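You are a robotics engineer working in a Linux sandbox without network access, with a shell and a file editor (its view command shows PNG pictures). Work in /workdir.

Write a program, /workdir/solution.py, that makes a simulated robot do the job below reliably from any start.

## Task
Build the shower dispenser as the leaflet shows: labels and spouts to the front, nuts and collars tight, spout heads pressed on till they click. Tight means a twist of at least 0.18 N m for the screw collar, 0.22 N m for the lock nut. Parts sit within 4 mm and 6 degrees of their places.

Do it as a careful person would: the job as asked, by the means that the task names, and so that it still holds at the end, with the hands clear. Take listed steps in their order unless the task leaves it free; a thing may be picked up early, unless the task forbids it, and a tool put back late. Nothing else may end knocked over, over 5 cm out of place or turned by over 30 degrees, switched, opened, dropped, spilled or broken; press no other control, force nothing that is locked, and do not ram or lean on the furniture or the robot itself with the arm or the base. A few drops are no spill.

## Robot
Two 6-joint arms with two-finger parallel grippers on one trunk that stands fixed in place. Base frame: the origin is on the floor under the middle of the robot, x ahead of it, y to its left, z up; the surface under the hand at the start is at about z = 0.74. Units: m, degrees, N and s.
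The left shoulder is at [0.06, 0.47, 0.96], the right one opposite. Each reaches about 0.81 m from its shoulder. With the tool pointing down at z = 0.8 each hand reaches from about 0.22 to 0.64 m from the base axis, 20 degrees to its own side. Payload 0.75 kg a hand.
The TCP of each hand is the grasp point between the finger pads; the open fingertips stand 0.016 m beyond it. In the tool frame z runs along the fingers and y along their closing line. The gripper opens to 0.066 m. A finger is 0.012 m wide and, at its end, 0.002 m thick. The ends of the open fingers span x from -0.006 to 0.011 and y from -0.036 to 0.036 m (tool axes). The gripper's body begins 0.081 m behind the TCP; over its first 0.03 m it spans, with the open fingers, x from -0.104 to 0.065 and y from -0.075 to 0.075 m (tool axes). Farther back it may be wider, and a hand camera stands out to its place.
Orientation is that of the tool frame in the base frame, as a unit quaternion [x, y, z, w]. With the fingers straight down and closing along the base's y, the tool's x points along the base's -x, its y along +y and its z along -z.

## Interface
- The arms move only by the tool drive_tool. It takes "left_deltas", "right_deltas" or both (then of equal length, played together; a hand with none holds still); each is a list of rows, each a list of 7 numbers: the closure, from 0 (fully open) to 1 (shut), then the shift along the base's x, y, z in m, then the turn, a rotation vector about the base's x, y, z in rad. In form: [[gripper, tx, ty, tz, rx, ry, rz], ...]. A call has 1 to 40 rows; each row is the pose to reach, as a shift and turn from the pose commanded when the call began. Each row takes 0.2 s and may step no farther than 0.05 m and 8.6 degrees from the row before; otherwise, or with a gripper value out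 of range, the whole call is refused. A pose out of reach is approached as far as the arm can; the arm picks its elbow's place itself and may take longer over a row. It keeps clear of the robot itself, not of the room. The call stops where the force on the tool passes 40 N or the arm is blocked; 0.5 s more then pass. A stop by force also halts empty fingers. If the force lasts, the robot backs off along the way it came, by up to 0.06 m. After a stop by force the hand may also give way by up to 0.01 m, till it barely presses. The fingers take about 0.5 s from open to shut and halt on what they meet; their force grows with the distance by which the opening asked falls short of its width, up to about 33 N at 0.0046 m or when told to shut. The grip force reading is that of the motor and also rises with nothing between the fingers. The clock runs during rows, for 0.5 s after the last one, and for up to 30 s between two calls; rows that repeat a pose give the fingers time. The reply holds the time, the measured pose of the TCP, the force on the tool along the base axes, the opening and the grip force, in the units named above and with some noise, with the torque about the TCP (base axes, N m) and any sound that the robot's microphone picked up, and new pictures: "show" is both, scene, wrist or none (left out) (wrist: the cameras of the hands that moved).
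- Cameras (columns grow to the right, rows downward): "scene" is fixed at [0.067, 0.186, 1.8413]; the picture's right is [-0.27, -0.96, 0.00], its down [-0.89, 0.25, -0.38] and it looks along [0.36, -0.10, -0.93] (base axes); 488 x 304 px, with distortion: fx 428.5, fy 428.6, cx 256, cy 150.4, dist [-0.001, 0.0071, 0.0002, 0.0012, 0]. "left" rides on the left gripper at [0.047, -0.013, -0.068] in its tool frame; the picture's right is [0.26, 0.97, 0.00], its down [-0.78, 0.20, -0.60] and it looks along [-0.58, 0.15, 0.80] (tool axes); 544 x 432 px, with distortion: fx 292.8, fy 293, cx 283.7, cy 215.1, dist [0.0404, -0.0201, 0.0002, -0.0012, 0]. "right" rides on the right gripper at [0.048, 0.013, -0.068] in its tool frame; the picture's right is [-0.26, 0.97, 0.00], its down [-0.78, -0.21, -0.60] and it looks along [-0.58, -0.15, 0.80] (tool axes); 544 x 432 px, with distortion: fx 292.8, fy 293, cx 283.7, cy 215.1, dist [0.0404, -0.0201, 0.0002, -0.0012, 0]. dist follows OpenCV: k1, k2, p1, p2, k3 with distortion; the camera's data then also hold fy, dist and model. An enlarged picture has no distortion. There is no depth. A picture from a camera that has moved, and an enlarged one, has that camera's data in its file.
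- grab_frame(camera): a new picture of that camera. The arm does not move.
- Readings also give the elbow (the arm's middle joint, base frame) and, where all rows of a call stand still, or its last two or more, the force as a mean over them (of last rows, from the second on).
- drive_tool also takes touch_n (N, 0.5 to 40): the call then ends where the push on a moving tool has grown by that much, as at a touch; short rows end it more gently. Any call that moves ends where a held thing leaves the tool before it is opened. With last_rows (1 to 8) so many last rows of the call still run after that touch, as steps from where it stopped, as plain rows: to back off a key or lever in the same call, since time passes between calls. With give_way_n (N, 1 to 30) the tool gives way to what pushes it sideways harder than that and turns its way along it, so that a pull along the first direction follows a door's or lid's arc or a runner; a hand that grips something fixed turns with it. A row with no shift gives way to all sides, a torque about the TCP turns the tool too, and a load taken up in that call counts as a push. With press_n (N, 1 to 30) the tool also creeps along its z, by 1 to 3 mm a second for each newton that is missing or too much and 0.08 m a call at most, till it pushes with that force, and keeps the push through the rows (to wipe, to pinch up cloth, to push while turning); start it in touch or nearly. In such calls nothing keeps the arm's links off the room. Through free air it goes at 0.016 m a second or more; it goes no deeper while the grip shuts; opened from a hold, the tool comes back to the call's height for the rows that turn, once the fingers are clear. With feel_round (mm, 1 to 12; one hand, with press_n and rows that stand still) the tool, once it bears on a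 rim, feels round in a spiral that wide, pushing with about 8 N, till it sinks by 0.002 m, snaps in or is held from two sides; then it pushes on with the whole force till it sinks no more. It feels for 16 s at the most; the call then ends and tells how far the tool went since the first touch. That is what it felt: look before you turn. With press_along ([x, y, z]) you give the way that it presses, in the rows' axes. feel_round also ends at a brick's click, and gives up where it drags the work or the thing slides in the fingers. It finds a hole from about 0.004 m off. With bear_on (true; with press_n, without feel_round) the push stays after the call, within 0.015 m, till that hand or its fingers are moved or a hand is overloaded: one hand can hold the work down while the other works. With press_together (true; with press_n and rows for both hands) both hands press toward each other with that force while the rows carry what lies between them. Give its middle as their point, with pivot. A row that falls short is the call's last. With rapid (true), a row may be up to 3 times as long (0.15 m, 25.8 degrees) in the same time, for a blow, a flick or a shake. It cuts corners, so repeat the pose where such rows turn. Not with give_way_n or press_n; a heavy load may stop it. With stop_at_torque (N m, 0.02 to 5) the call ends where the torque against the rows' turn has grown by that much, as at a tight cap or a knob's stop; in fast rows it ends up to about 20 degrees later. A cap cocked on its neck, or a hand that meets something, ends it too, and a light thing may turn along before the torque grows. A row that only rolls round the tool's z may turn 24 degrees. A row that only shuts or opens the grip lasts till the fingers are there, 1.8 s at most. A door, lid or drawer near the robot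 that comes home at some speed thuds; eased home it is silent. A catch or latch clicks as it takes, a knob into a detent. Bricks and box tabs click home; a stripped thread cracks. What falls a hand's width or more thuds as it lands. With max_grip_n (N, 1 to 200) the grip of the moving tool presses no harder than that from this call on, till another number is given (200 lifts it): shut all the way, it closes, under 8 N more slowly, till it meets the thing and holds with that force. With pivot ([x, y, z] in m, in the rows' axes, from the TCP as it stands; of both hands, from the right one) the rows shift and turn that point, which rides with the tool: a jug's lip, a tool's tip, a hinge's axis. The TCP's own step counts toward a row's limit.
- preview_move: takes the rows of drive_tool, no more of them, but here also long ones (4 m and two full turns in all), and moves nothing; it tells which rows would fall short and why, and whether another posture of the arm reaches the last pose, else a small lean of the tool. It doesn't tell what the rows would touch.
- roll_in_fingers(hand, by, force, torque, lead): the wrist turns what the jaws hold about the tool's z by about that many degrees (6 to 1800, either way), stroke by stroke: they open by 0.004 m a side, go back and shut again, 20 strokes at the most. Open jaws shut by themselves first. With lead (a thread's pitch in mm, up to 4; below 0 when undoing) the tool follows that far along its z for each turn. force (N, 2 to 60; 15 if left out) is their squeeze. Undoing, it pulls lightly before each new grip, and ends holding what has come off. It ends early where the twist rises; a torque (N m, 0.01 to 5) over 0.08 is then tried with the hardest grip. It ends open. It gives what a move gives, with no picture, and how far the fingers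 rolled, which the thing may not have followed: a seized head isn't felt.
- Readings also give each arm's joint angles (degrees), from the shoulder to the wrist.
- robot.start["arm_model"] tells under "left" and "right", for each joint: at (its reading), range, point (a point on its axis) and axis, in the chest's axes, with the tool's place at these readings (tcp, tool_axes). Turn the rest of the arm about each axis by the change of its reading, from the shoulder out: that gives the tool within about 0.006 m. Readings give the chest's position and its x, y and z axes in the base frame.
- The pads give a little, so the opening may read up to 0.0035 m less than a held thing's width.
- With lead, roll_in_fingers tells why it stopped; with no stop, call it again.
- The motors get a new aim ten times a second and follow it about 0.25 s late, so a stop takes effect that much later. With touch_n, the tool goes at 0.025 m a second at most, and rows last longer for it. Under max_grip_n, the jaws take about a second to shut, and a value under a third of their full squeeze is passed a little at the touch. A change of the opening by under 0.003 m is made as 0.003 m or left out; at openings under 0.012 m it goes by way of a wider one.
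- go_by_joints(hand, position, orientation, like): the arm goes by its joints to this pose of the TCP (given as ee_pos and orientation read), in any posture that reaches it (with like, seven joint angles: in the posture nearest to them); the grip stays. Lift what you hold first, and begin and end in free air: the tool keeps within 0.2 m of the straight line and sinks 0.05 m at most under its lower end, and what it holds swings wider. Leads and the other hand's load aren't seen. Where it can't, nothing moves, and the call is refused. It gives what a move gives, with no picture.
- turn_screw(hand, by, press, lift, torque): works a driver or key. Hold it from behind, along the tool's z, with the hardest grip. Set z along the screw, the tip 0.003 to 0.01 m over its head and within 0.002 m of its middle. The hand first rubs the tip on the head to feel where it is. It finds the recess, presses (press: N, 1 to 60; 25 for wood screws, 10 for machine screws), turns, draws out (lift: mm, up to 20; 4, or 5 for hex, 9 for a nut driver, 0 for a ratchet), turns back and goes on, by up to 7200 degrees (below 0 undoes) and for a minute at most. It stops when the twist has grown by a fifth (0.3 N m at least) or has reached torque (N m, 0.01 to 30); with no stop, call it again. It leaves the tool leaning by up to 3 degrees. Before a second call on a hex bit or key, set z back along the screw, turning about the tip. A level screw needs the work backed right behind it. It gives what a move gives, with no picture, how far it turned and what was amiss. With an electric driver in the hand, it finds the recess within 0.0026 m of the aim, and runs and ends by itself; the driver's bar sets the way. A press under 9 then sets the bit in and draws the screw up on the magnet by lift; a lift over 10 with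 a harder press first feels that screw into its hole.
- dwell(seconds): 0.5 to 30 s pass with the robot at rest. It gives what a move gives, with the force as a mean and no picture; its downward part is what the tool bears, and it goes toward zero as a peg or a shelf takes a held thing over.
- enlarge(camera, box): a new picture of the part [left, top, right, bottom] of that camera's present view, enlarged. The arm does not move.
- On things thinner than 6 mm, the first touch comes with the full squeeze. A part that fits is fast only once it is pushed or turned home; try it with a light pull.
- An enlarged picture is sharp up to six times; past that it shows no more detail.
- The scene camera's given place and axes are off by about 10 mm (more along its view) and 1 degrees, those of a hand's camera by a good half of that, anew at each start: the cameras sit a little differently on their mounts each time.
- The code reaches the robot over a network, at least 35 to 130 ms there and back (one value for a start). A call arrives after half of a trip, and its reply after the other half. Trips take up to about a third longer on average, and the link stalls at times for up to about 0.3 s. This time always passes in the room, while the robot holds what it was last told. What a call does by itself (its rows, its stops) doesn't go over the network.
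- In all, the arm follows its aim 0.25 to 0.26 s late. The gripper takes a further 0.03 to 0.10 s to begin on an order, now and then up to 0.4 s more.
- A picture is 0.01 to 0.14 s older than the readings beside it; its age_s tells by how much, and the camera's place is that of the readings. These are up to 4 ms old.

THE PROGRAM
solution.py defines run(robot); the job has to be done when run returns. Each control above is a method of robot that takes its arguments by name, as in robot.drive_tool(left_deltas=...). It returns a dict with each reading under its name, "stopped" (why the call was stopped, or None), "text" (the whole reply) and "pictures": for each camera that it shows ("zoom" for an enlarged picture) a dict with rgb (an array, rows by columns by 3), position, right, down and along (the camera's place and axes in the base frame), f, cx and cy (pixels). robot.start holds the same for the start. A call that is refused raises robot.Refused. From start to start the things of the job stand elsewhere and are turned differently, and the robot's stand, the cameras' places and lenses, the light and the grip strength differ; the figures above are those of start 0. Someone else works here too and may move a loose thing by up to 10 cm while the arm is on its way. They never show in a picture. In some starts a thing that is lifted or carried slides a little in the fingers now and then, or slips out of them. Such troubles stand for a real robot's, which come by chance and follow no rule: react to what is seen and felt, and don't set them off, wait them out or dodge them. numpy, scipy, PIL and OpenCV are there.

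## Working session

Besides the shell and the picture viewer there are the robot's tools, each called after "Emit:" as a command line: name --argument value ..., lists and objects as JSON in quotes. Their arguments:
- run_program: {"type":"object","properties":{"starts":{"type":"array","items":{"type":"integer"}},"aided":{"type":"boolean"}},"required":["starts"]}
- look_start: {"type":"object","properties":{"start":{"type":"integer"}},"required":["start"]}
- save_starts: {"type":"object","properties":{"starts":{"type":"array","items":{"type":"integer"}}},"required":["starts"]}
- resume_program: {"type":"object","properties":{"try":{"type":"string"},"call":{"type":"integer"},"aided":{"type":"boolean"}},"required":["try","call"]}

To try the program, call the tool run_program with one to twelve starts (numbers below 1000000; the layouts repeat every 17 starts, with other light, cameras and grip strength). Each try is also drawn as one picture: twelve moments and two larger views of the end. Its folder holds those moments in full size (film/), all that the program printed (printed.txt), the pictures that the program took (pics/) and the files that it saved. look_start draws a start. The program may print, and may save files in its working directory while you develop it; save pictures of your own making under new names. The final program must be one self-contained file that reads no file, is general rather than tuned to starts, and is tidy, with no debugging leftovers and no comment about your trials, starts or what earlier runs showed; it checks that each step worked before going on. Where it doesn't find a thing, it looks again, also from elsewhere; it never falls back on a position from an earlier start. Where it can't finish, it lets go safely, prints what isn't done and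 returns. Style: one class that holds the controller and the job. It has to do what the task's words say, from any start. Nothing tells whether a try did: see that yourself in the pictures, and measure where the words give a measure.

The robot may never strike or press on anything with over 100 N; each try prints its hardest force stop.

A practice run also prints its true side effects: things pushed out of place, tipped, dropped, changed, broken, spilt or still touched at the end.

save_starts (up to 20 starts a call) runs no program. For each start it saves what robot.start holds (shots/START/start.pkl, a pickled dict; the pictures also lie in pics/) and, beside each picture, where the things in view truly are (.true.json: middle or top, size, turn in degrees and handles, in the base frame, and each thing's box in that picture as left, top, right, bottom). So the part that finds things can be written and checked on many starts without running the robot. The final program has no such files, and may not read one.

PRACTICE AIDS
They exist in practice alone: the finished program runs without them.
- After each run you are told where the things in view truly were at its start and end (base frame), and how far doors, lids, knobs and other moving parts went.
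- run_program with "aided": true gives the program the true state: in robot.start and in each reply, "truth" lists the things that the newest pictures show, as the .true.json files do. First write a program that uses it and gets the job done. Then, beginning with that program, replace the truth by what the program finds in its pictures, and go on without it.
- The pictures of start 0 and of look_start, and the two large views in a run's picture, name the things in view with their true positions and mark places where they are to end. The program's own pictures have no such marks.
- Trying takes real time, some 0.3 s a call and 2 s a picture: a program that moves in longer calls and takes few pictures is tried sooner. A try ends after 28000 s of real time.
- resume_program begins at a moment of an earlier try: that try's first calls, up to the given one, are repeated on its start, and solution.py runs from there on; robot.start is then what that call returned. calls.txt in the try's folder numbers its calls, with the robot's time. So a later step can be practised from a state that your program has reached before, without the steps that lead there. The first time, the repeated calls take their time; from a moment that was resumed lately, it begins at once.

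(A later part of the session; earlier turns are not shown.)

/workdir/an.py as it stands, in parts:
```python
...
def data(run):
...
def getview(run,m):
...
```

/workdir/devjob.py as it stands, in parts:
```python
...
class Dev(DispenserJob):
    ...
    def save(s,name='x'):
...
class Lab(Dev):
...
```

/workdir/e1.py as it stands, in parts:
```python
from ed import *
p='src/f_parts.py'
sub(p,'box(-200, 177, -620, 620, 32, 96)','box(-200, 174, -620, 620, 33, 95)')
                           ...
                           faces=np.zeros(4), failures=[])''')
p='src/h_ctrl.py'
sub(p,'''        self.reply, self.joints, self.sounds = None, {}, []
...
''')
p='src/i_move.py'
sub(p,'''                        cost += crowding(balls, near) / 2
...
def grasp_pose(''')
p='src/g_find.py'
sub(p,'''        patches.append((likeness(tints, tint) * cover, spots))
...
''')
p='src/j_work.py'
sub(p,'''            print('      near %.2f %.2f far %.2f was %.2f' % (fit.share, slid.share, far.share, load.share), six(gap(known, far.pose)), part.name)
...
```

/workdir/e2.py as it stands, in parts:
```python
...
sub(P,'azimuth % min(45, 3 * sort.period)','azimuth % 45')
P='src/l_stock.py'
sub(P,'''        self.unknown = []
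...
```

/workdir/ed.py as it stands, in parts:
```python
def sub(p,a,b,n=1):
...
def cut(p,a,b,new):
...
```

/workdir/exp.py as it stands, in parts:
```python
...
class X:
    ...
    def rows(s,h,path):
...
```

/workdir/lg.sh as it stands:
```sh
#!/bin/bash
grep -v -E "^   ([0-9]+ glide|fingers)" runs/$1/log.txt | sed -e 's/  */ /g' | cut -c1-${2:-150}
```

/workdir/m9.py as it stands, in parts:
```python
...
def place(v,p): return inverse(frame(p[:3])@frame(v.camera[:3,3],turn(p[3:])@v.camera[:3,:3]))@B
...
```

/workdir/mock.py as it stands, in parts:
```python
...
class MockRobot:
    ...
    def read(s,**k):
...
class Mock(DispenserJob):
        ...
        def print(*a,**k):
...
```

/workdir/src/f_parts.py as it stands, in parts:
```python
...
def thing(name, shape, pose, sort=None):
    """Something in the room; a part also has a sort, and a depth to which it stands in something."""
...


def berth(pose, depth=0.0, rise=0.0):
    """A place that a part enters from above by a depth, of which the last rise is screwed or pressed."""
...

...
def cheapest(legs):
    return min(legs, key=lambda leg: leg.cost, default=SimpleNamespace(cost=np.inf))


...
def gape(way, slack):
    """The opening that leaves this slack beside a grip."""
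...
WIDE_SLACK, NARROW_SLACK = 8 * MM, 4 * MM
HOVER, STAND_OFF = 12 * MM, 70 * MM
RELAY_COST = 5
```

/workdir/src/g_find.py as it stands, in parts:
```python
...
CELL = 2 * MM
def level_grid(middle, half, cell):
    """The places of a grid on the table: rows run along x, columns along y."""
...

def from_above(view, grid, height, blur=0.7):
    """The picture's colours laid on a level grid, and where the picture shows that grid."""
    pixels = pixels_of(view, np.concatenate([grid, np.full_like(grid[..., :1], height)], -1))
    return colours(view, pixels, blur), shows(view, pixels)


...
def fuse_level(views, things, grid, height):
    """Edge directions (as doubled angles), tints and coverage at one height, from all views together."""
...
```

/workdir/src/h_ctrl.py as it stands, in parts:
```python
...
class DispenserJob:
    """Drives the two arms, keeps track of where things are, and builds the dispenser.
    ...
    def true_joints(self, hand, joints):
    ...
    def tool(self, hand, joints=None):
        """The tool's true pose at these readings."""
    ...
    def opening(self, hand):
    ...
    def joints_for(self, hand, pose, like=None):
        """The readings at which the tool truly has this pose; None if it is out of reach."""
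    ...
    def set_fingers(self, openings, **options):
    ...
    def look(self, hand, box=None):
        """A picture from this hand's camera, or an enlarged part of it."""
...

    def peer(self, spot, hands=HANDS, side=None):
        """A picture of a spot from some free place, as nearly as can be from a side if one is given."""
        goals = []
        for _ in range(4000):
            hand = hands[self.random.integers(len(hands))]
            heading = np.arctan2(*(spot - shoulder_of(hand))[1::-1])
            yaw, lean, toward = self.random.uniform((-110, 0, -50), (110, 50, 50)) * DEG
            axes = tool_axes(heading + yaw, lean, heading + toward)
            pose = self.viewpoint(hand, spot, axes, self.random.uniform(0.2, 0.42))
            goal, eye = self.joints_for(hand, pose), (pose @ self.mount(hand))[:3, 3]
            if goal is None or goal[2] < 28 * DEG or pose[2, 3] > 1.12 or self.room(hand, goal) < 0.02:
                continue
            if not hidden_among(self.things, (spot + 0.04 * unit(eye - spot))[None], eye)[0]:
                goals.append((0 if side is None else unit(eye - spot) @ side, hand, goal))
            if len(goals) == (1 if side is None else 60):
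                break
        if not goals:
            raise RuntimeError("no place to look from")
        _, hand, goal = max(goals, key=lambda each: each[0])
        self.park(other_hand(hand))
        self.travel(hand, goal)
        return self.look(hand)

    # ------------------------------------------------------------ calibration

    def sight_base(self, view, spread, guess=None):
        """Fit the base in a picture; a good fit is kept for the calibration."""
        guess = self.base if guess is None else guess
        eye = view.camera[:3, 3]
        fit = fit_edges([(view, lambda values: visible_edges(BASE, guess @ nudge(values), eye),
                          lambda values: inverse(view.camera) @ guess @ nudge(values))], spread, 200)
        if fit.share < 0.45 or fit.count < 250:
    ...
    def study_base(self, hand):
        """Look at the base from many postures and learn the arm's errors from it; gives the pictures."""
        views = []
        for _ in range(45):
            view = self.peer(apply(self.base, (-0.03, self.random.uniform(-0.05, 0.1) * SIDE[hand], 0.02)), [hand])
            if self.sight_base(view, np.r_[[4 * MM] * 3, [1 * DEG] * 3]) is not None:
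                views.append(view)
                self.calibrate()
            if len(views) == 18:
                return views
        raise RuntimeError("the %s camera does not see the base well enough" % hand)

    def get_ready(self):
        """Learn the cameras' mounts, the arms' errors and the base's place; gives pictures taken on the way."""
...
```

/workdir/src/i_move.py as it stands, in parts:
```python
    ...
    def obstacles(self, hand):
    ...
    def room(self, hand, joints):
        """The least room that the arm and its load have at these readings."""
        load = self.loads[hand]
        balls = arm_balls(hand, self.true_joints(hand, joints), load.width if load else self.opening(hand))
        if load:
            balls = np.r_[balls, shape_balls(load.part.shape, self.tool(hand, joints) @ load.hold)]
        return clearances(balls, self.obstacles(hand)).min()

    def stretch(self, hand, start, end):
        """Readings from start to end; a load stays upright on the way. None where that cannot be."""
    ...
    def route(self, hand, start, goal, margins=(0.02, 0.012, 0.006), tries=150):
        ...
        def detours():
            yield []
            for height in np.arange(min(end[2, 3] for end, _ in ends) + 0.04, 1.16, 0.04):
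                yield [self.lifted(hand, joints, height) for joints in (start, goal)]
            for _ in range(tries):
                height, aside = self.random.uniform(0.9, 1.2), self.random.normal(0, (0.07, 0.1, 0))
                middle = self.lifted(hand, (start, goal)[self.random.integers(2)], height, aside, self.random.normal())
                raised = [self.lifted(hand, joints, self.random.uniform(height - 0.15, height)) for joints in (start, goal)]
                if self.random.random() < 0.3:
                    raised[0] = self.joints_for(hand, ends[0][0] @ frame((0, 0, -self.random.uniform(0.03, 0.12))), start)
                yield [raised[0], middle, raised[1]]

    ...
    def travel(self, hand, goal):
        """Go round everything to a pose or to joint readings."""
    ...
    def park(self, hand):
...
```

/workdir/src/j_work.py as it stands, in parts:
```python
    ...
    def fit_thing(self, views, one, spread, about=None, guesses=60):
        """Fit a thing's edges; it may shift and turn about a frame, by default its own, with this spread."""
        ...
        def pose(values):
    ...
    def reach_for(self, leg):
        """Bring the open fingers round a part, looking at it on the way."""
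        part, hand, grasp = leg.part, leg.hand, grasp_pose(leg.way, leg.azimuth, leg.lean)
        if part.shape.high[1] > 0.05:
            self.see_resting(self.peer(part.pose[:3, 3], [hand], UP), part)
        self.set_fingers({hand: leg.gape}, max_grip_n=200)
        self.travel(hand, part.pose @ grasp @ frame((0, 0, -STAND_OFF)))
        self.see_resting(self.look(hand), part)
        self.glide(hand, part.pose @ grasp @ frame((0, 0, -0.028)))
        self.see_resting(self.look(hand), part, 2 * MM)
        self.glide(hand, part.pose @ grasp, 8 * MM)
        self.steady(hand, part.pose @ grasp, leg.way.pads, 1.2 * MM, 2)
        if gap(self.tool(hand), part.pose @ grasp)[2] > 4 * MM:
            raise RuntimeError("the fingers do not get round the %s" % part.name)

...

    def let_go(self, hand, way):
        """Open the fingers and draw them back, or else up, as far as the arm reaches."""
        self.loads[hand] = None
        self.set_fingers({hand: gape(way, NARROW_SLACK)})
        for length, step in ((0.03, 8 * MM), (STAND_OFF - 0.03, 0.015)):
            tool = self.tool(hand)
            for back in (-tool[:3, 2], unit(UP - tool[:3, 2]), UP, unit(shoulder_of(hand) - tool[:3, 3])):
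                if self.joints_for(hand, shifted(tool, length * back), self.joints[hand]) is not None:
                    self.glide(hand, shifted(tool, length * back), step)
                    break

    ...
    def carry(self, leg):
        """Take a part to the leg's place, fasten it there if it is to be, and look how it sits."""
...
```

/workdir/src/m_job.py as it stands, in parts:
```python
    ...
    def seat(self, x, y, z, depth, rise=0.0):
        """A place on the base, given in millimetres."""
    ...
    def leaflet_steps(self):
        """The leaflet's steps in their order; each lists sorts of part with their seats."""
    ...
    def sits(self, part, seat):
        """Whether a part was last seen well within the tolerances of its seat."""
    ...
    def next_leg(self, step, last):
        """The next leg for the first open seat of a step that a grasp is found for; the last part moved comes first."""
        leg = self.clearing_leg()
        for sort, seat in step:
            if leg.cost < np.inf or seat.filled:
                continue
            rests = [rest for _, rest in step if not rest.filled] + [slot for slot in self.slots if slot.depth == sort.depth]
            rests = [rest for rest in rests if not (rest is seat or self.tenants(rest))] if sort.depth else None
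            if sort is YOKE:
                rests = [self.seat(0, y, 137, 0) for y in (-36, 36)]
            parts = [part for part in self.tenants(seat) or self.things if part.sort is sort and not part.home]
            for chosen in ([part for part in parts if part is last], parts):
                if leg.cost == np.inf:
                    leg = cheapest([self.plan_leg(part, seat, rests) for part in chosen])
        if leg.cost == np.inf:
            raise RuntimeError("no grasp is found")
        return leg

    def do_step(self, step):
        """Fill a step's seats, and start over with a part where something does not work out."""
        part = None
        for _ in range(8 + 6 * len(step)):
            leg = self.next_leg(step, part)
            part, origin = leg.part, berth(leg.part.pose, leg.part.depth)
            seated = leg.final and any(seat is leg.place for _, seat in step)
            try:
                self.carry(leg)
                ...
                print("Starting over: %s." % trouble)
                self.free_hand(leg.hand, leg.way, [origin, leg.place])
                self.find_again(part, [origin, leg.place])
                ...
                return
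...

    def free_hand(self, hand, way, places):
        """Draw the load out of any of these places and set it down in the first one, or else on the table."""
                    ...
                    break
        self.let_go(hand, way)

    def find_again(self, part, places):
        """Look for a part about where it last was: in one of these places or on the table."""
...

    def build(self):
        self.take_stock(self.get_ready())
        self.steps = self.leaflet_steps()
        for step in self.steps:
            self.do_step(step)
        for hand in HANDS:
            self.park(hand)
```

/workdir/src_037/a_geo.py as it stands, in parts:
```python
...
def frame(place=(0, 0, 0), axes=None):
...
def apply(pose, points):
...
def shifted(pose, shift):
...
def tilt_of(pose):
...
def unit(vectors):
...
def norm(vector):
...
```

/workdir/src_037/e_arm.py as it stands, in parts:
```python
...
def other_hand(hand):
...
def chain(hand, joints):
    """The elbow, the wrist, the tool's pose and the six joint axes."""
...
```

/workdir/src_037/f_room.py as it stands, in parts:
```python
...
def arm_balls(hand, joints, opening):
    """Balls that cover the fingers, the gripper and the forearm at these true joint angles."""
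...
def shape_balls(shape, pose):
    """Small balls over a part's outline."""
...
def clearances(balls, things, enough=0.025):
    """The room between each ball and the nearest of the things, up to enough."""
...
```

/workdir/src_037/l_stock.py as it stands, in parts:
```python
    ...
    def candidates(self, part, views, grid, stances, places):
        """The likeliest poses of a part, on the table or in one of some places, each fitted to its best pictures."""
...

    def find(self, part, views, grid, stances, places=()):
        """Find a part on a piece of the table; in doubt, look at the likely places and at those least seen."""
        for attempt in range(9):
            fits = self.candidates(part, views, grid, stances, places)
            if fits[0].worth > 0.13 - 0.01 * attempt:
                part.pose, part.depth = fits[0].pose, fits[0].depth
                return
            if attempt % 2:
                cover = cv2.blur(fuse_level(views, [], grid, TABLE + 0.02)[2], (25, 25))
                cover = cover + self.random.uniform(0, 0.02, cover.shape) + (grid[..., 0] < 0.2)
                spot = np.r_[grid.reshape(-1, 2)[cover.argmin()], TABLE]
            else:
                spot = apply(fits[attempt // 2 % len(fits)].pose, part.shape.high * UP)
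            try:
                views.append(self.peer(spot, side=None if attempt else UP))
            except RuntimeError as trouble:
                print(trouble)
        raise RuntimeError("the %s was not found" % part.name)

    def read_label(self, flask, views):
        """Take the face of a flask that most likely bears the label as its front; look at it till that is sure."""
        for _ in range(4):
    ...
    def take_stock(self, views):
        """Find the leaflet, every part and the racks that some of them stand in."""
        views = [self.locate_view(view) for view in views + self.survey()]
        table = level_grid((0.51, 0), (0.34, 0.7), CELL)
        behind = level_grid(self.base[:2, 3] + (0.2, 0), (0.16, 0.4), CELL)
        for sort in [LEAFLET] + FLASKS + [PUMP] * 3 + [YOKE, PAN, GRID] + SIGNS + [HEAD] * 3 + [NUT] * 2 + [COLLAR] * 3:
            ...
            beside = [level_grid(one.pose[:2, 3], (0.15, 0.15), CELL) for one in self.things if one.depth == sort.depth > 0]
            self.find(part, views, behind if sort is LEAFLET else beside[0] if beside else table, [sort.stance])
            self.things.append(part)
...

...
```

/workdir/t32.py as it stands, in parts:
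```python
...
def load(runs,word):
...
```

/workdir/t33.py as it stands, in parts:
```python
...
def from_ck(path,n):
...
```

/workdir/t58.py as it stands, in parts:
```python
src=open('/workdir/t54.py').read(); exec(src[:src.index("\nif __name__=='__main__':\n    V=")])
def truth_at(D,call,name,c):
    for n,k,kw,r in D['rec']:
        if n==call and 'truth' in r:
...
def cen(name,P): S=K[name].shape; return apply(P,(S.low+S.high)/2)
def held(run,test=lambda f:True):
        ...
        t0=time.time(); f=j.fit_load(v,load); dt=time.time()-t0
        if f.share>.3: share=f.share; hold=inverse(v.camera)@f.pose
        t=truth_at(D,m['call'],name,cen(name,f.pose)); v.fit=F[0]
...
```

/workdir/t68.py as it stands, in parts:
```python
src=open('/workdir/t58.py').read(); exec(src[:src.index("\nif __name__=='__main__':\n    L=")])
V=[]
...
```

View /workdir/v/a.png

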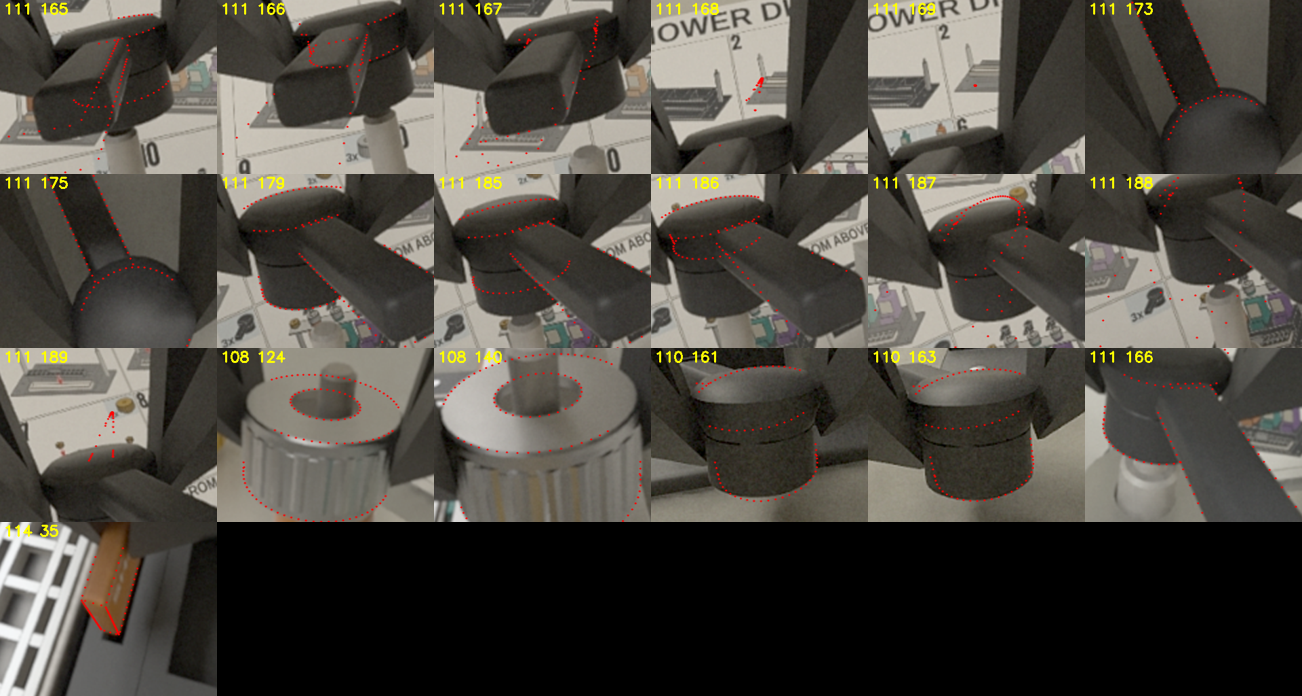

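```bash
cd /workdir && sed -i 's/hold=inverse(v.camera)@f.pose/hold=np.linalg.inv(v.camera)@f.pose@inverse(spot.dot(inverse(spot)))/' t58.py && cat > t69.py <<'E'
src=open('/workdir/t58.py').read(); exec(src[:src.index("\nif __name__=='__main__':\n    L=")])
j=DispenserJob.__new__(DispenserJob); j.things=[]
for run in sys.argv[1].split(','):
    run=run.replace('_','_start'); D=data(run); rows=[]
    for m in D['views']:
        F=m.get('fits',[])
        if not F or F[0][4] is None: continue
        n,name,P0,_,about,spread=F[0]; t=truth_at(D,m['call'],name,cen(name,P0))
        if t is None or norm(t['centre']-cen(name,P0))>.03: continue
        v=getview(run,m); p=thing(name,K[name].shape,P0,K[name]); rd=spread[5]>.5*DEG
        fs=[j.fit_thing([v],p,[s*MM,.3*MM,s*MM,.25*DEG,tl*DEG,(tl if rd else .4)*DEG],about,100) for s,tl in ((.7,.8),(3.5,4))]
        rows.append((n,name,fs,[(t['centre']-cen(name,f.pose))*1e3 for f in fs],t.get('tilt',0)))
    med=np.median([r[3][0] for r in rows],0)
    for n,name,fs,e,tl in rows:
        if fs[1].share>fs[0].share+.04 and norm(e[0]-e[1])>2: print(run[-3:],n,name[-6:],'%.2f +%.2f n%d/%d'%(fs[0].share,fs[1].share-fs[0].share,fs[0].count,fs[1].count),(e[0]-med).round(),(e[1]-med).round(),'tilt %.0f %.0f /%d'%(tilt_of(fs[0].pose)/DEG,tilt_of(fs[1].pose)/DEG,tl))
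    _D.clear()
E
python t69.py 042_111,037_108,037_109,037_110,037_111,037_112,037_113,037_114,037_115,037_116
```

```text
111 173 t head 0.49 +0.10 n83/84 [-0. -2.  2.] [-2. -2.  5.] tilt 0 4 /0
111 175 t head 0.46 +0.07 n85/86 [ 0. -1.  1.] [-1. -1.  4.] tilt 0 5 /22
111 179 t head 0.50 +0.12 n99/96 [-3. -0.  1.] [-0. -1. -1.] tilt 0 1 /0
109 49  flask 0.48 +0.27 n78/77 [-2. -1. -4.] [-1. -0.  0.] tilt 1 0 /1
109 63  flask 0.37 +0.42 n73/82 [ 0. -1. -8.] [ 0. -0. -0.] tilt 0 0 /1
109 97 insert 0.37 +0.14 n154/153 [-5.  3.  1.] [-5.  1.  3.] tilt 0 2 /1
110 6 ip pan 0.74 +0.13 n76/79 [-0. -1. -6.] [ 0. -1. -0.] tilt 0 0 /1
110 55  flask 0.45 +0.16 n147/148 [-1. -1. -3.] [-1. -1.  0.] tilt 1 1 /1
111 159 t head 0.52 +0.09 n101/99 [ 6. -0.  1.] [ 8. -1.  0.] tilt 1 1 /1
111 161 t head 0.56 +0.11 n99/99 [2. 0. 0.] [ 5.  1. -0.] tilt 0 1 /1
111 166 t head 0.40 +0.22 n104/99 [-1.  0.  3.] [ 0. -0.  1.] tilt 1 2 /2
113 35 o sign 0.64 +0.07 n84/85 [ 0. -1. -2.] [ 0. -0. -0.] tilt 0 1 /0
113 63  flask 0.61 +0.15 n147/149 [-1. -1. -2.] [-1. -1.  1.] tilt 0 0 /0
114 169 t head 0.50 +0.06 n97/98 [-2. -1.  1.] [ 2. -1. -0.] tilt 1 1 /1
115 42  flask 0.28 +0.15 n68/67 [ -0.   0. -13.] [ -1.   6. -15.] tilt 1 1 /1
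115 44  flask 0.23 +0.05 n68/70 [  0.   3. -14.] [ 0.  3. -9.] tilt 1 3 /3
115 48  flask 0.26 +0.04 n67/72 [ -1.   3. -14.] [-1.  2. -8.] tilt 0 2 /3
115 52  flask 0.23 +0.06 n68/69 [  0.   2. -12.] [ 0. -2. -9.] tilt 0 1 /5
115 54  flask 0.22 +0.05 n68/82 [  3.   2. -19.] [ 3.  2. -8.] tilt 0 4 /4
115 60  flask 0.30 +0.09 n110/104 [ -1.   0. -10.] [-1. -1.  0.] tilt 0 2 /2
115 62  flask 0.36 +0.08 n111/104 [ -0.  -0. -10.] [-0. -1. -1.] tilt 0 2 /1
115 64  flask 0.42 +0.07 n109/105 [ -1.  -1. -10.] [-1. -1. -3.] tilt 0 1 /0
115 66  flask 0.42 +0.09 n109/106 [ -0.  -0. -10.] [-0. -1. -3.] tilt 0 1 /1
115 68  flask 0.50 +0.10 n105/103 [ 0. -0. -2.] [-0. -1.  2.] tilt 0 0 /0
116 40 r sign 0.68 +0.10 n90/92 [ 0.  1. -0.] [ 0. -0.  2.] tilt 0 1 /0
116 54  flask 0.45 +0.25 n77/74 [0. 0. 6.] [0. 1. 1.] tilt 1 1 /1
116 65  flask 0.26 +0.09 n123/145 [-5. -0.  0.] [-2. -0.  0.] tilt 0 9 /14
116 69  flask 0.24 +0.12 n146/147 [-5. -1.  1.] [-1. -1.  1.] tilt 1 9 /12
```

```bash
cd /workdir && grep -h INSERTED runs/037_*/log.txt | awk '{k=$(NF-2); a[k]=a[k]" "$NF} END {for (k in a) print k":"a[k]}'; grep -h "Starting over" runs/037_*/log.txt | sort | uniq -c; cat mock.py
```

```text
insert: 1 1 1 1 1 1 1 1 1 1 2 1 1 1 1 1 1 1 1 1 1
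grid: 1 1 4 1 1 1 1 1 1 1
pan: 1 1 1 3 1 1 1 1 1
yoke: 1 1 1 2 1 1 1 1
nut: 1 1 1 1 1 1 1 1 1 1 1 1 1 1 1 1 1 1 1 1
flask: 1 1 1 1 1 1 2 1 1 1 1 1 1 1 1 1 1 1 1 1 1 1 2 1 2 1 1 1 25 1 1 1 19 1 1 1
head: 1 1 1 1 1 1 2 1 1 1 1 1 1 1 1 2 3 1 1 1 1 1 1 1 1 3 1 1
collar: 1 13 1 9 1 1 1 3 1 2 1 2 1 1 3 1 1 1 1 2 1 1 1 1 2 1 1
sign: 3 2 6 5 1 2 2 1 1 1 1 3 2 1 1 1 2 3 5 2 1 1 1 1 2 3 1 3 5
      1 Starting over: the body wash flask does not go into its place.
      1 Starting over: the fingers do not get round the locking yoke.
      1 Starting over: the lock nut is not where it was.
      2 Starting over: the screw collar is not where it was.
      1 Starting over: the spout head is not where it was.
exec(open('/workdir/devjob.py').read())
class MockRobot:
    class Refused(Exception): pass
    def __init__(s,n):
        s.start=pickle.load(open(f'/workdir/shots/{n%17}/start.pkl','rb')); s.q={h:read_joints(s.start,h) for h in HANDS}; s.aim={h:s.q[h]-slackness(h,s.q[h])[0] for h in HANDS}; s.w={h:.066 for h in HANDS}; s.t=0; s.n=0; s.job=None; s.tw=0; s.np=0
    def read(s,**k):
        r=dict(stopped=None,text='',pictures={}); r.update(k); s.n+=1
        for h in HANDS:
            q=s.q[h]/DEG; r.update({h+'_joint angles':[q[0],q[1],0,*q[2:]],h+'_ee_pos':forward(h,s.q[h])[:3,3],h+'_gripper_width':s.w[h],h+'_grasp_force':0,h+'_ft_force':np.zeros(3)})
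            r[h+'_moment']=np.array([0,0,s.tw])
        return r
    def grab_frame(s,camera): s.np+=1; return s.read(pictures={camera:s.start['pictures'][camera]})
    def drive_tool(s,**k):
        x={}
        for h in HANDS:
            R=k.get(h+'_deltas')
            if R is None: continue
            assert len(R)<=40; P=last=forward(h,s.aim[h]); s.t+=.5+.2*len(R)
            for r in R:
                Q=frame(P[:3,3]+r[1:4],turn(r[4:])@P[:3,:3]); g=gap(last,Q); assert norm(g[:3])<.05 and norm(g[3:])<8.6*DEG,g; last=Q
                a=backward(h,Q,s.aim[h]); s.aim[h]=s.aim[h] if a is None else a
                sag,play=slackness(h,s.q[h]); s.q[h]=np.clip(s.q[h],s.aim[h]+sag-play,s.aim[h]+sag+play)
            s.w[h]=max(.066*(1-R[-1][0]),s.job.leg.way.width-.001 if R[-1][0]==1 else 0)
        if 'stop_at_torque' in k:
            s.job.k=getattr(s.job,'k',0)+1
            if s.job.k%4==0: x['stopped']='torque'; s.tw=.7
        if s.job.pressing: x['heard']='snap'
        return s.read(**x)
class Mock(DispenserJob):
    pressing=False
    def fit_thing(s,views,one,spread,about=None,guesses=60): return SimpleNamespace(share=1,pose=one.pose)
    def read_label(s,f,V): return True
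    def press_on(s,*a): s.pressing=True; super().press_on(*a); s.pressing=False
    def carry(s,l):
        p=l.part; s.leg=l; s.robot.tw=0; print(p.name.split()[-1],legstr(l)+(f' s{l.span}' if p.sort.thread else ''),end=' | ',flush=True); super().carry(l)
    def free_hand(s,*a): raise ValueError('recover')
def mock(n,things=None):
    R=MockRobot(n); j=R.job=Mock(R); j.unknown=[]; K={k.name:k for k in list(KIND.values())+SIGNS+FLASKS+[LEAFLET]}
    j.things=things or pickle.load(open(f'/workdir/v/things{n}.pkl','rb')); T={t['name']:t for t in truth(n)}
    for t in j.things:
        t.faces=np.ones(4); t.failures=[]
        if t.sort is not None: t.sort=K[t.name]; t.shape=t.sort.shape; t.depth=t.sort.depth
        if 'flask' in t.name: t.pose=flat(*t.pose[:2,3],(T[t.name]['yaw']+90)*DEG)
        if t.name=='base': j.base=t.pose
        t.shape={'base':BASE,'table':TABLE_TOP,'platform':PLATFORM}.get(t.name,t.shape)
    j.things=[t for t in j.things if t.name!='rack']
    if 1:
      for shape, sorts in ((SIGN_RACK, SIGNS), (PUMP_RACK, [PUMP]), (YOKE_RESTS, [YOKE])):
        places = np.array([part.pose[:2, 3] for part in j.parts(*sorts)])
        along = np.linalg.svd(places - places.mean(0))[2][0] if len(places) > 1 else j.parts(*sorts)[0].pose[:2, 1]
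        j.things.append(thing("rack", shape, flat(*places.mean(0), np.arctan2(-along[0], along[1]))))
    upgrade(j); j.slots=[berth(p.pose,p.depth) for p in j.things if p.depth]
    j.leg=SimpleNamespace(way=SimpleNamespace(width=0)); j.swing({h:j.park_joints(h) for h in HANDS}); return j
if __name__=='__main__':
    import traceback,io
    for n in eval(sys.argv[1]):
        j=mock(n); t0=time.time(); print('\nstart',n); _print=print
        def print(*a,**k):
            if not str(a[0]).startswith('   '): _print(*a,**k)
        try:
            for st in j.leaflet_steps(): j.do_step(st)
        except Exception: _print(traceback.format_exc()[-900:])
        print=_print; print('\n cpu',round(time.time()-t0),'sim',round(j.robot.t),'calls',j.robot.n,'pics',j.robot.np)
```

```bash
cd /workdir && for r in 110 112; do ./lg.sh 037_start$r | grep -B7 -A14 "collar is not" | cut -c1-130; echo; done
```

```text
 INSERTED pump insert taps 1
 fit#121 pump insert rest share 0.67 n158 [-0.19 -0.23 -0.19 0. 0. 0. ] true-est [1.6 5.2 0.8] yaw -2 tilt 0
 RESULT pump insert [ -0.28 0.13 -0.19 0. 0. -75. ] true-est [1.6 5.2 0.8] yaw -2 tilt 0
== MARK c16 740 real 2090 cpu 139 sim 1489
CARRY screw collar r g34 lean20 az90>112.5 c5.0 span 120.0 to [ 0. 72. 124.]
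 fit#122 screw collar rest share 0.58 n157 [ 0.42 -1.12 0.12 0.01 0.01 -0. ] true-est [-30.5 71.3 -0.4] yaw 2 tilt 0
 fit#123 screw collar rest share 0.06 n155 [-0.04 1.2 0.07 -0.01 -0. 0. ] true-est [-30.6 70.1 -0.5] yaw 2 tilt 0
Starting over: the screw collar is not where it was.
 cand screw collar ['0.34/0.66', '0.00/0.20', '0.00/0.23', '0.00/0.07'] [ 439.72 -364.5 739.78] -7 0
== MARK c17 752 real 2110 cpu 141 sim 1516
CARRY screw collar r g34 lean30 az330>120.0 c6.0 span 135.0 to [ 0. 72. 124.]
 fit#124 screw collar rest share 0.57 n157 [-0.55 -0.21 0.23 0.04 0.02 0. ] true-est [-52.2 -6.4 -0.2] yaw 2 tilt 0
 fit#125 screw collar rest share 0.53 n157 [ 0.56 0.29 -0.03 -0.01 0.02 0. ] true-est [-52.8 -6.6 -0.1] yaw 2 tilt 0
 fit#126 screw collar held share 0.73 n116 [ 0.67 0.11 0.01 -0.05 -0.04 0. ] true-est [-54.6 -7. -10.4] yaw 2 tilt 0
 fit#127 screw collar held share 0.74 n115 [ 0.76 0.11 -0.04 -0.03 -0.08 -0.01] true-est [-54.6 -7. -10.4] yaw 2 tilt 0
 fit#128 screw collar held share 0.90 n115 [-0.05 0.13 -0.12 -0. -0.02 -0. ] true-est [ -56.9 -287.4 -180.3] yaw 3 tilt 0
 fit#129 screw collar held share 0.90 n115 [-0.05 0.13 -0.13 -0. -0.02 -0. ] true-est [ -56.9 -287.4 -180.3] yaw 3 tilt 0
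 TAP 1 stuck 0.7 at [ -0.06 -0.52 0.14 0.52 150.01] true-est [ -56.9 -287.2 -131.1] yaw 3 tilt 0
 INSERTED screw collar taps 1
 tw 135/135 M0.18 w32.9 z2.6 
 tw 134/135 M0.09 w32.7 z-1.1 
 tw 135/135 M0.07 w32.9 z-0.5 

 INSERTED pump insert taps 1
 fit#126 pump insert rest share 0.64 n158 [ 0.13 -0.4 -0.64 -0.04 0. -0. ] true-est [2.4 0.2 1.2] yaw -4 tilt 0
 RESULT pump insert [ 0.41 -0.09 -0.64 0. 0. 60. ] true-est [2.3 0.2 1.2] yaw -4 tilt 0
== MARK c18 682 real 2144 cpu 156 sim 1527
CARRY screw collar r g34 lean20 az90>112.5 c5.1 span 120.0 to [ 0. 72. 124.]
 fit#127 screw collar rest share 0.64 n157 [-0.46 -0.27 0.72 0.03 0.04 -0. ] true-est [ 23.2 101.5 -0.8] yaw 2 tilt 0
 fit#128 screw collar rest share 0.03 n157 [-1.06 0.52 -0.03 -0. -0. 0. ] true-est [ 0.4 -56.9 -0.8] yaw 6 tilt 0
Starting over: the screw collar is not where it was.
 cand screw collar ['0.33/0.61', '0.00/0.13', '0.00/0.12', '0.00/0.03'] [ 370.19 -520.05 740.77] -7 0
== MARK c19 694 real 2166 cpu 158 sim 1553
CARRY screw collar r g34 lean20 az90>112.5 c6.1 span 120.0 to [ 0. 72. 124.]
 fit#129 screw collar rest share 0.50 n157 [-0.1 0.32 0.26 0.01 0.03 0. ] true-est [ 27.9 157.7 -1.2] yaw 0 tilt 0
 fit#130 screw collar rest share 0.52 n157 [ 0.22 -0.24 0.32 0.01 0.01 0. ] true-est [ 3.7 -0. -1.5] yaw 4 tilt 0
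 fit#131 screw collar held share 0.70 n110 [-0.68 0.08 0.53 -0.03 0. -0. ] true-est [ 3.5 0.9 -1.8] yaw 4 tilt 0
 fit#132 screw collar held share 0.72 n110 [-0.91 0.09 0.69 -0.05 0.12 -0. ] true-est [ 3.6 1.1 -2. ] yaw 4 tilt 0
 fit#133 screw collar held share 0.86 n110 [-0.22 0.1 0.09 -0.07 0.07 0. ] true-est [ 1.1 0.1 -0.2] yaw 4 tilt 0
 fit#134 screw collar held share 0.86 n110 [-0.26 0.1 0.12 -0.07 0.09 0.01] true-est [ 1. 0.2 -0.2] yaw 3 tilt 0
 TAP 1 stuck 0.6 at [ 0.54 -0.35 0.01 -0.2 22.27] true-est [0.3 0.5 0. ] yaw 4 tilt 0
 INSERTED screw collar taps 1
 tw 120/120 M0.18 w32.2 z2.6 
 tw 120/120 M0.19 w32.7 z0.4 
 tw 119/120 M0.14 w32.7 z-0.4 
```

```bash
cd /workdir && python - <<'E'
exec(open('ed.py').read())
sub('src/i_move.py','''        balls = arm_balls(hand, self.true_joints(hand, joints), load.width if load else self.opening(hand))
        if load:
            balls = np.r_[balls, shape_balls(load.part.shape, self.tool(hand, joints) @ load.hold)]
        return clearances(balls, self.obstacles(hand)).min()
''','''        balls = arm_balls(hand, self.true_joints(hand, joints), load.width if load else self.opening(hand))
        if load:
            outline = shape_balls(load.part.shape, self.tool(hand, joints) @ load.hold)
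            balls = np.r_[balls, outline, (outline - (PLATFORM_DOUBT, 0, 0, 0))[outline[:, 0] < 0.21]]
        return clearances(balls, self.obstacles(hand)).min()
''')
sub('src/i_move.py','''                if self.random.random() < 0.3:
                    raised[0] = self.joints_for(hand, ends[0][0] @ frame((0, 0, -self.random.uniform(0.03, 0.12))), start)
''','''                if self.random.random() < 0.4:
                    back = unit(self.random.normal(-ends[0][0][:3, 2], self.random.uniform(0, 1.5)))
                    raised[0] = self.joints_for(hand, shifted(ends[0][0], self.random.uniform(0.03, 0.12) * back), start)
''')
sub('src/f_parts.py','''RELAY_COST = 5''','''PLATFORM_DOUBT = 12 * MM
RELAY_COST = 5''')
sub('src/h_ctrl.py','''    def peer(self, spot, hands=HANDS, side=None):
        """A picture of a spot from some free place, as nearly as can be from a side if one is given."""
        goals = []
''','''    def lookouts(self, spot, hands, side, count):
        """Some hands with readings from which they see a spot; those that see it most nearly from a side come first."""
        goals = []
''')
cut('src/h_ctrl.py','''                goals.append((0 if side is None''','''    # ------------------------------------------------------------ calibration''','''                goals.append((unit(eye - spot) @ side, hand, goal))
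            if len(goals) == count:
                break
        return [goal[1:] for goal in sorted(goals, key=lambda goal: -goal[0])]

    def peer(self, spot, hands=HANDS, side=UP, choice=60):
        """A picture of a spot from the best of a choice of free places."""
        for hand, goal in itertools.chain.from_iterable(self.lookouts(spot, hands, side, choice)[:2] for _ in range(3)):
            try:
                self.park(other_hand(hand))
                self.travel(hand, goal)
                return self.look(hand)
            except RuntimeError as trouble:
                print("Looking from elsewhere: %s." % trouble)
        raise RuntimeError("there is no place to look from")

''')
sub('src/h_ctrl.py',"self.random.uniform(-0.05, 0.1) * SIDE[hand], 0.02)), [hand])","self.random.uniform(-0.05, 0.1) * SIDE[hand], 0.02)), [hand], choice=1)")
sub('src/j_work.py',"self.peer(part.pose[:3, 3], [hand], UP)","self.peer(part.pose[:3, 3], [hand])")
sub('src/l_stock.py',"self.peer(spot, side=None if attempt else UP)","self.peer(spot, choice=1 if attempt else 60)")
E
grep -n "peer(" src/*; sed -n '/def lookouts/,/calibration/p' src/h_ctrl.py; cat ed.py
```

```text
src/h_ctrl.py:152:    def peer(self, spot, hands=HANDS, side=UP, choice=60):
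src/h_ctrl.py:251:            view = self.peer(apply(self.base, (-0.03, self.random.uniform(-0.05, 0.1) * SIDE[hand], 0.02)), [hand], choice=1)
src/j_work.py:69:            self.see_resting(self.peer(part.pose[:3, 3], [hand]), part)
src/l_stock.py:45:                views.append(self.peer(spot, choice=1 if attempt else 60))
src/l_stock.py:54:            views = views or [self.peer(apply(flask.pose, 0.06 * UP), side=side)]
src/m_job.py:113:        views = [self.peer(spot + shift, side=unit(UP + 6 * np.array(shift))) for shift in ((-0.05, 0, 0), (0, 0.04, 0))]
    def lookouts(self, spot, hands, side, count):
        """Some hands with readings from which they see a spot; those that see it most nearly from a side come first."""
        goals = []
        for _ in range(4000):
            hand = hands[self.random.integers(len(hands))]
            heading = np.arctan2(*(spot - shoulder_of(hand))[1::-1])
            yaw, lean, toward = self.random.uniform((-110, 0, -50), (110, 50, 50)) * DEG
            axes = tool_axes(heading + yaw, lean, heading + toward)
            pose = self.viewpoint(hand, spot, axes, self.random.uniform(0.2, 0.42))
            goal, eye = self.joints_for(hand, pose), (pose @ self.mount(hand))[:3, 3]
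            if goal is None or goal[2] < 28 * DEG or pose[2, 3] > 1.12 or self.room(hand, goal) < 0.02:
                continue
            if not hidden_among(self.things, (spot + 0.04 * unit(eye - spot))[None], eye)[0]:
                goals.append((unit(eye - spot) @ side, hand, goal))
            if len(goals) == count:
                break
        return [goal[1:] for goal in sorted(goals, key=lambda goal: -goal[0])]

    def peer(self, spot, hands=HANDS, side=UP, choice=60):
        """A picture of a spot from the best of a choice of free places."""
        for hand, goal in itertools.chain.from_iterable(self.lookouts(spot, hands, side, choice)[:2] for _ in range(3)):
            try:
                self.park(other_hand(hand))
                self.travel(hand, goal)
                return self.look(hand)
            except RuntimeError as trouble:
                print("Looking from elsewhere: %s." % trouble)
        raise RuntimeError("there is no place to look from")

    # ------------------------------------------------------------ calibration
def sub(p,a,b,n=1):
    s=open(p).read(); assert s.count(a)>=1,(p,a); assert n==0 or s.count(a)==n,(p,a,s.count(a)); open(p,'w').write(s.replace(a,b))
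def cut(p,a,b,new):
    s=open(p).read(); i=s.index(a); k=len(s) if b is None else s.index(b,i); open(p,'w').write(s[:i]+new+s[k:])
```

```bash
cd /workdir && python - <<'E'
exec(open('ed.py').read())
cut('src/l_stock.py','''    def find(self, part''','''    def read_label''','''    def find(self, part, views, grid, stances, places=()):
        """Find a part, at first on a piece of the table; in doubt, look at the likely places and at those least seen."""
        for attempt in range(18):
            grid = grid if attempt < 7 else WHOLE_TABLE
            fits = self.candidates(part, views, grid, stances, places)
            if fits[0].worth > max(0.06, 0.13 - 0.01 * attempt):
                part.pose, part.depth = fits[0].pose, fits[0].depth
                return
            if attempt % 2:
                cover = cv2.blur(fuse_level(views, [], grid, TABLE + 0.02)[2], (25, 25))
                cover = cover + self.random.uniform(0, 0.02, cover.shape) + (grid[..., 0] < 0.2)
                spot = np.r_[grid.reshape(-1, 2)[cover.argmin()], TABLE]
            else:
                spot = apply(fits[attempt // 2 % len(fits)].pose, part.shape.high * UP)
            try:
                views.append(self.peer(spot, choice=1 if attempt else 60))
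            except RuntimeError as trouble:
                print("Looking on: %s." % trouble)
        raise RuntimeError("the %s was not found" % part.name)

''')
sub('src/l_stock.py','''        table = level_grid((0.51, 0), (0.34, 0.7), CELL)
''','')
sub('src/l_stock.py','if beside else table,','if beside else WHOLE_TABLE,')
sub('src/g_find.py','''def from_above(''','''WHOLE_TABLE = level_grid((0.51, 0), (0.34, 0.7), CELL)


def from_above(''')
sub('src/m_job.py','''        if leg.cost == np.inf:
            raise RuntimeError("no grasp is found")
        return leg
''','''        return leg
''')
cut('src/m_job.py','''    def do_step(self, step):''','''    def free_hand(''','''    def try_leg(self, leg, step):
        """Carry a part and check how it sits; where that does not work out, free the hand and find the part again."""
        part, origin = leg.part, berth(leg.part.pose, leg.part.depth)
        seated = leg.final and any(seat is leg.place for _, seat in step)
        try:
            self.carry(leg)
            if seated and part.name.endswith("flask"):
                part.faces = np.clip(part.faces, -0.2, 0.1)
                self.read_label(part, [])
            part.home = leg.place.filled = seated and self.sits(part, leg.place)
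        except RuntimeError as trouble:
            print("Starting over: %s." % trouble)
            self.free_hand(leg.hand, [origin, leg.place])
            self.find_again(part, [origin, leg.place])
            if any(norm((part.pose - place.pose)[:2, 3]) < 0.015 for place in (origin, leg.place)):
                part.failures.append(leg.key)

    def do_step(self, step):
        """Fill a step's seats."""
        leg, sorts = cheapest([]), [sort for sort, _ in step]
        for _ in range(8 + 6 * len(step)):
            leg = self.next_leg(step, leg.part)
            if leg.part:
                self.try_leg(leg, step)
            else:
                print("Looking again: no grasp is found.")
                for part in [one for one in self.things if any(one.sort is sort for sort in sorts) and not one.home]:
                    self.find_again(part, [berth(part.pose, part.depth)])
            if all(seat.filled for _, seat in step):
                return
        raise RuntimeError("the tries at this step are used up")

''')
sub('src/f_parts.py','default=SimpleNamespace(cost=np.inf))','default=SimpleNamespace(cost=np.inf, part=None))')
sub('src/m_job.py','def free_hand(self, hand, way, places):','def free_hand(self, hand, places):')
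sub('src/m_job.py','''        self.let_go(hand, way)

    def find_again''','''        self.let_go(hand)

    def find_again''')
sub('src/j_work.py','''    def let_go(self, hand, way):
        """Open the fingers and draw them back, or else up, as far as the arm reaches."""
        self.loads[hand] = None
        self.set_fingers({hand: gape(way, NARROW_SLACK)})
''','''    def let_go(self, hand):
        """Open the fingers and draw them back, or else up, as far as the arm reaches."""
        self.loads[hand] = None
        self.set_fingers({hand: max(self.opening(hand), gape(self.ways[hand], NARROW_SLACK))})
''')
E
grep -n "let_go\|\.way\b" src/j_work.py src/k_screw.py src/m_job.py | head -40
```

```text
src/j_work.py:30:        return bool(load) and self.opening(hand) > least_width(load.way)
src/j_work.py:39:            turns = tilt if load.way.is_round else 0.4
src/j_work.py:57:        play = gap(load.spot, load.grasp @ load.hold @ load.spot) * (1, 0, 1, 0, 1, load.way.is_round)
src/j_work.py:67:        part, hand, grasp = leg.part, leg.hand, grasp_pose(leg.way, leg.azimuth, leg.lean)
src/j_work.py:76:        self.steady(hand, part.pose @ grasp, leg.way.pads, 1.2 * MM, 2)
src/j_work.py:81:        part, hand, way = leg.part, leg.hand, leg.way
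src/j_work.py:131:    def let_go(self, hand):
src/j_work.py:179:        self.let_go(hand, leg.way)
src/k_screw.py:47:        part, hand, way, rise, start = leg.part, leg.hand, leg.way, leg.place.rise, leg.end_azimuth
src/m_job.py:110:        self.let_go(hand)
```

```bash
cd /workdir && python - <<'E'
exec(open('ed.py').read())
sub('src/j_work.py','def let_go(self, hand):','def let_go(self, hand, way):')
sub('src/j_work.py','max(self.opening(hand), gape(self.ways[hand], NARROW_SLACK))','gape(way, NARROW_SLACK)')
sub('src/m_job.py','def free_hand(self, hand, places):','def free_hand(self, hand, way, places):')
sub('src/m_job.py','self.let_go(hand)\n','self.let_go(hand, way)\n')
sub('src/m_job.py','self.free_hand(leg.hand, [origin','self.free_hand(leg.hand, leg.way, [origin')
cut('src/m_job.py','''    def build(self):''',None,'''    def build(self):
        self.take_stock(self.get_ready())
        self.steps = self.leaflet_steps()
        for step in self.steps:
            self.do_step(step)

    def clear_hands(self):
        """Set down what the hands still hold and draw them away."""
        for hand in HANDS:
            try:
                if self.loads[hand]:
                    self.free_hand(hand, self.loads[hand].way, [])
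                self.park(hand)
            except RuntimeError as trouble:
                print("The %s hand is not parked: %s." % (hand, trouble))

    def run(self):
        try:
            self.build()
        except Exception as trouble:
            print("Giving up: %s." % trouble)
        self.clear_hands()
        left = [sort.name for step in self.steps for sort, seat in step if not seat.filled]
        if left or not self.steps:
            print("Not fitted: %s." % (", ".join(left) or "any of the parts"))
        else:
            print("The dispenser is built.")


def run(robot):
    DispenserJob(robot).run()
''')
E
cat > dev_solution.py <<'E'
exec(open('/workdir/devjob.py').read())
import traceback
def run(robot):
    j=Lab(robot)
    try: j.build(); j.clear_hands(); print('DONE',j.robot.n,round(time.time()-j.t0))
    except Exception: print(traceback.format_exc())
    finally: j.save()
E
cp dev_solution.py solution.py
cat t33.py | head -30; ls runs/032_*/c00* runs/037_*/c00*
```

```text
exec(open('/workdir/mock.py').read().split("if __name__")[0])
def from_ck(path,n):
    R=MockRobot(n); j=R.job=Mock(R); d=pickle.load(open(path,'rb')); K={k.name:k for k in list(KIND.values())+SIGNS+FLASKS+[LEAFLET]}
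    j.__dict__.update(d); j.robot=R; R.q={h:j.joints[h].copy() for h in HANDS}; R.aim={h:j.aims[h].copy() for h in HANDS}
    for t in j.things:
        if t.sort is not None: t.sort=K[t.sort.name]; t.shape=t.sort.shape
    upgrade(j); j.leg=SimpleNamespace(way=SimpleNamespace(width=0)); return j
if __name__=='__main__':
    j=from_ck(_g.glob('runs/030_start0/s01*')[0],0); st=list(j.steps())[1]
    part,leg=j.next_leg(j.parts(GRID),st[1],None); j.leg=leg; print(legstr(leg)); j.pick(part,leg); h=leg.hand
    pose = leg.place.pose @ frame(axes=turn_z((leg.end_azimuth - leg.azimuth) * DEG))
    goal=j.joints_for(h,j.tool_for(h,pose,leg.place.depth+HOVER)); print(f3(j.joints[h]/DEG),f3(goal/DEG),j.room(h,j.joints[h]),j.room(h,goal))
    for H in np.arange(.8,1.16,.04):
        a,b=j.lifted(h,j.joints[h],H),j.lifted(h,goal,H)
        if a is None or b is None: print(H,a,b); continue
        P=[j.stretch(h,*p) for p in ((j.joints[h],a),(a,b),(b,goal))]
        print(round(H,2),[None if p is None else round(min(j.room(h,q) for q in p)*1e3) for p in P])
runs/032_start100/c00_115.ck
runs/032_start101/c00_110.ck
runs/032_start102/c00_117.ck
runs/032_start103/c00_113.ck
runs/032_start104/c00_116.ck
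runs/032_start105/c00_110.ck
runs/032_start106/c00_117.ck
runs/032_start107/c00_113.ck
runs/037_start108/c00_119.ck
runs/037_start109/c00_125.ck
runs/037_start110/c00_115.ck
runs/037_start111/c00_119.ck
runs/037_start112/c00_120.ck
runs/037_start113/c00_112.ck
runs/037_start114/c00_118.ck
runs/037_start115/c00_110.ck
runs/037_start116/c00_124.ck
```

```bash
cd /workdir && cat > t70.py <<'E'
exec(open('/workdir/t33.py').read().split("\nif __name__=='__main__':\n    j=from")[0])
import traceback
for n in eval(sys.argv[1]):
    j=from_ck(_g.glob(f'runs/03[27]_start{n}/c00*')[0],n); t0=time.time(); print('\nstart',n,'layout',n%17)
    try:
        for st in j.leaflet_steps()[:int(sys.argv[2])]: j.do_step(st)
    except Exception: print(traceback.format_exc()[-900:])
    print('\n cpu',round(time.time()-t0),'sim',round(j.robot.t),'calls',j.robot.n,'pics',j.robot.np)
E
(timeout 500 python t70.py "[104]" 9 > o1.txt 2>&1 &) ; timeout 500 python t70.py "[112]" 9 > o2.txt 2>&1; sleep 5; cat o1.txt o2.txt
```

```text
start 104 layout 2
pan l g2 lean-5 az270>90 c0.7 | grid l g38 lean-10 az0>180 c4.5 | sign l g5 lean-15 az270>90 c1.6 | sign l g5 lean-5 az270>90 c1.2 | sign l g5 lean0 az270>270 c1.2 | flask l g48 lean-20 az90>90 c2.2 | flask l g48 lean-5 az90>90 c1.5 | flask l g48 lean0 az270>270 c1.5 | yoke l g48 lean-5 az270>90 c0.9 | nut r g27 lean-12 az15>150 c10.3 s0.0434 | nut l g27 lean-25 az30>127.5 c4.7 s150.0 | nut r g27 lean10 az180>45.0 c3.7 s150.0 | insert r g14 lean40 az90>60 c3.3 | insert r g14 lean30 az120>60 c1.8 | insert r g14 lean20 az135>45 c1.3 | collar r g34 lean-12 az135>330 c11.0 s0.05 | collar l g34 lean30 az330>22.5 c5.3 s150.0 | 
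start 112 layout 10
pan l g2 lean-15 az270>90 c1.1 | grid l g38 lean-15 az0>180 c10.6 | grid l g6 lean-20 az270>90 c1.8 | sign l g5 lean45 az270>270 c4.7 | sign l g5 lean-20 az270>90 c2.2 | sign l g5 lean-5 az90>90 c1.3 | flask l g48 lean60 az270>270 c6.7 | flask l g48 lean-45 az180>180 c5.2 | flask r g48 lean25 az180>180 c8.3 | flask l g48 lean-15 az90>90 c1.7 | yoke r g44 lean0 az180>180 c6.7 | yoke r g48 lean0 az90>270 c0.8 | nut r g27 lean30 az135>97.5 c6.4 s90.0 | nut r g27 lean-12 az30>52.5 c3.6 s150.0 | insert r g14 lean20 az45>45 c1.6 | insert r g14 lean10 az75>45 c1.0 | insert r g14 lean10 az75>135 c1.0 | collar r g34 lean20 az90>112.5 c5.0 s120.0 | collar r g34 lean0 az120>45.0 c4.0 s150.0 | collar r g34 lean30 az345>127.5 c5.6 s150.0 | head r g27 lean20 az24>24 c1.3 | head r g27 lean10 az336>336 c1.2 | head r g27 lean0 az348>348 c1.0 | 
 cpu 81 sim 1044 calls 599 pics 123
```

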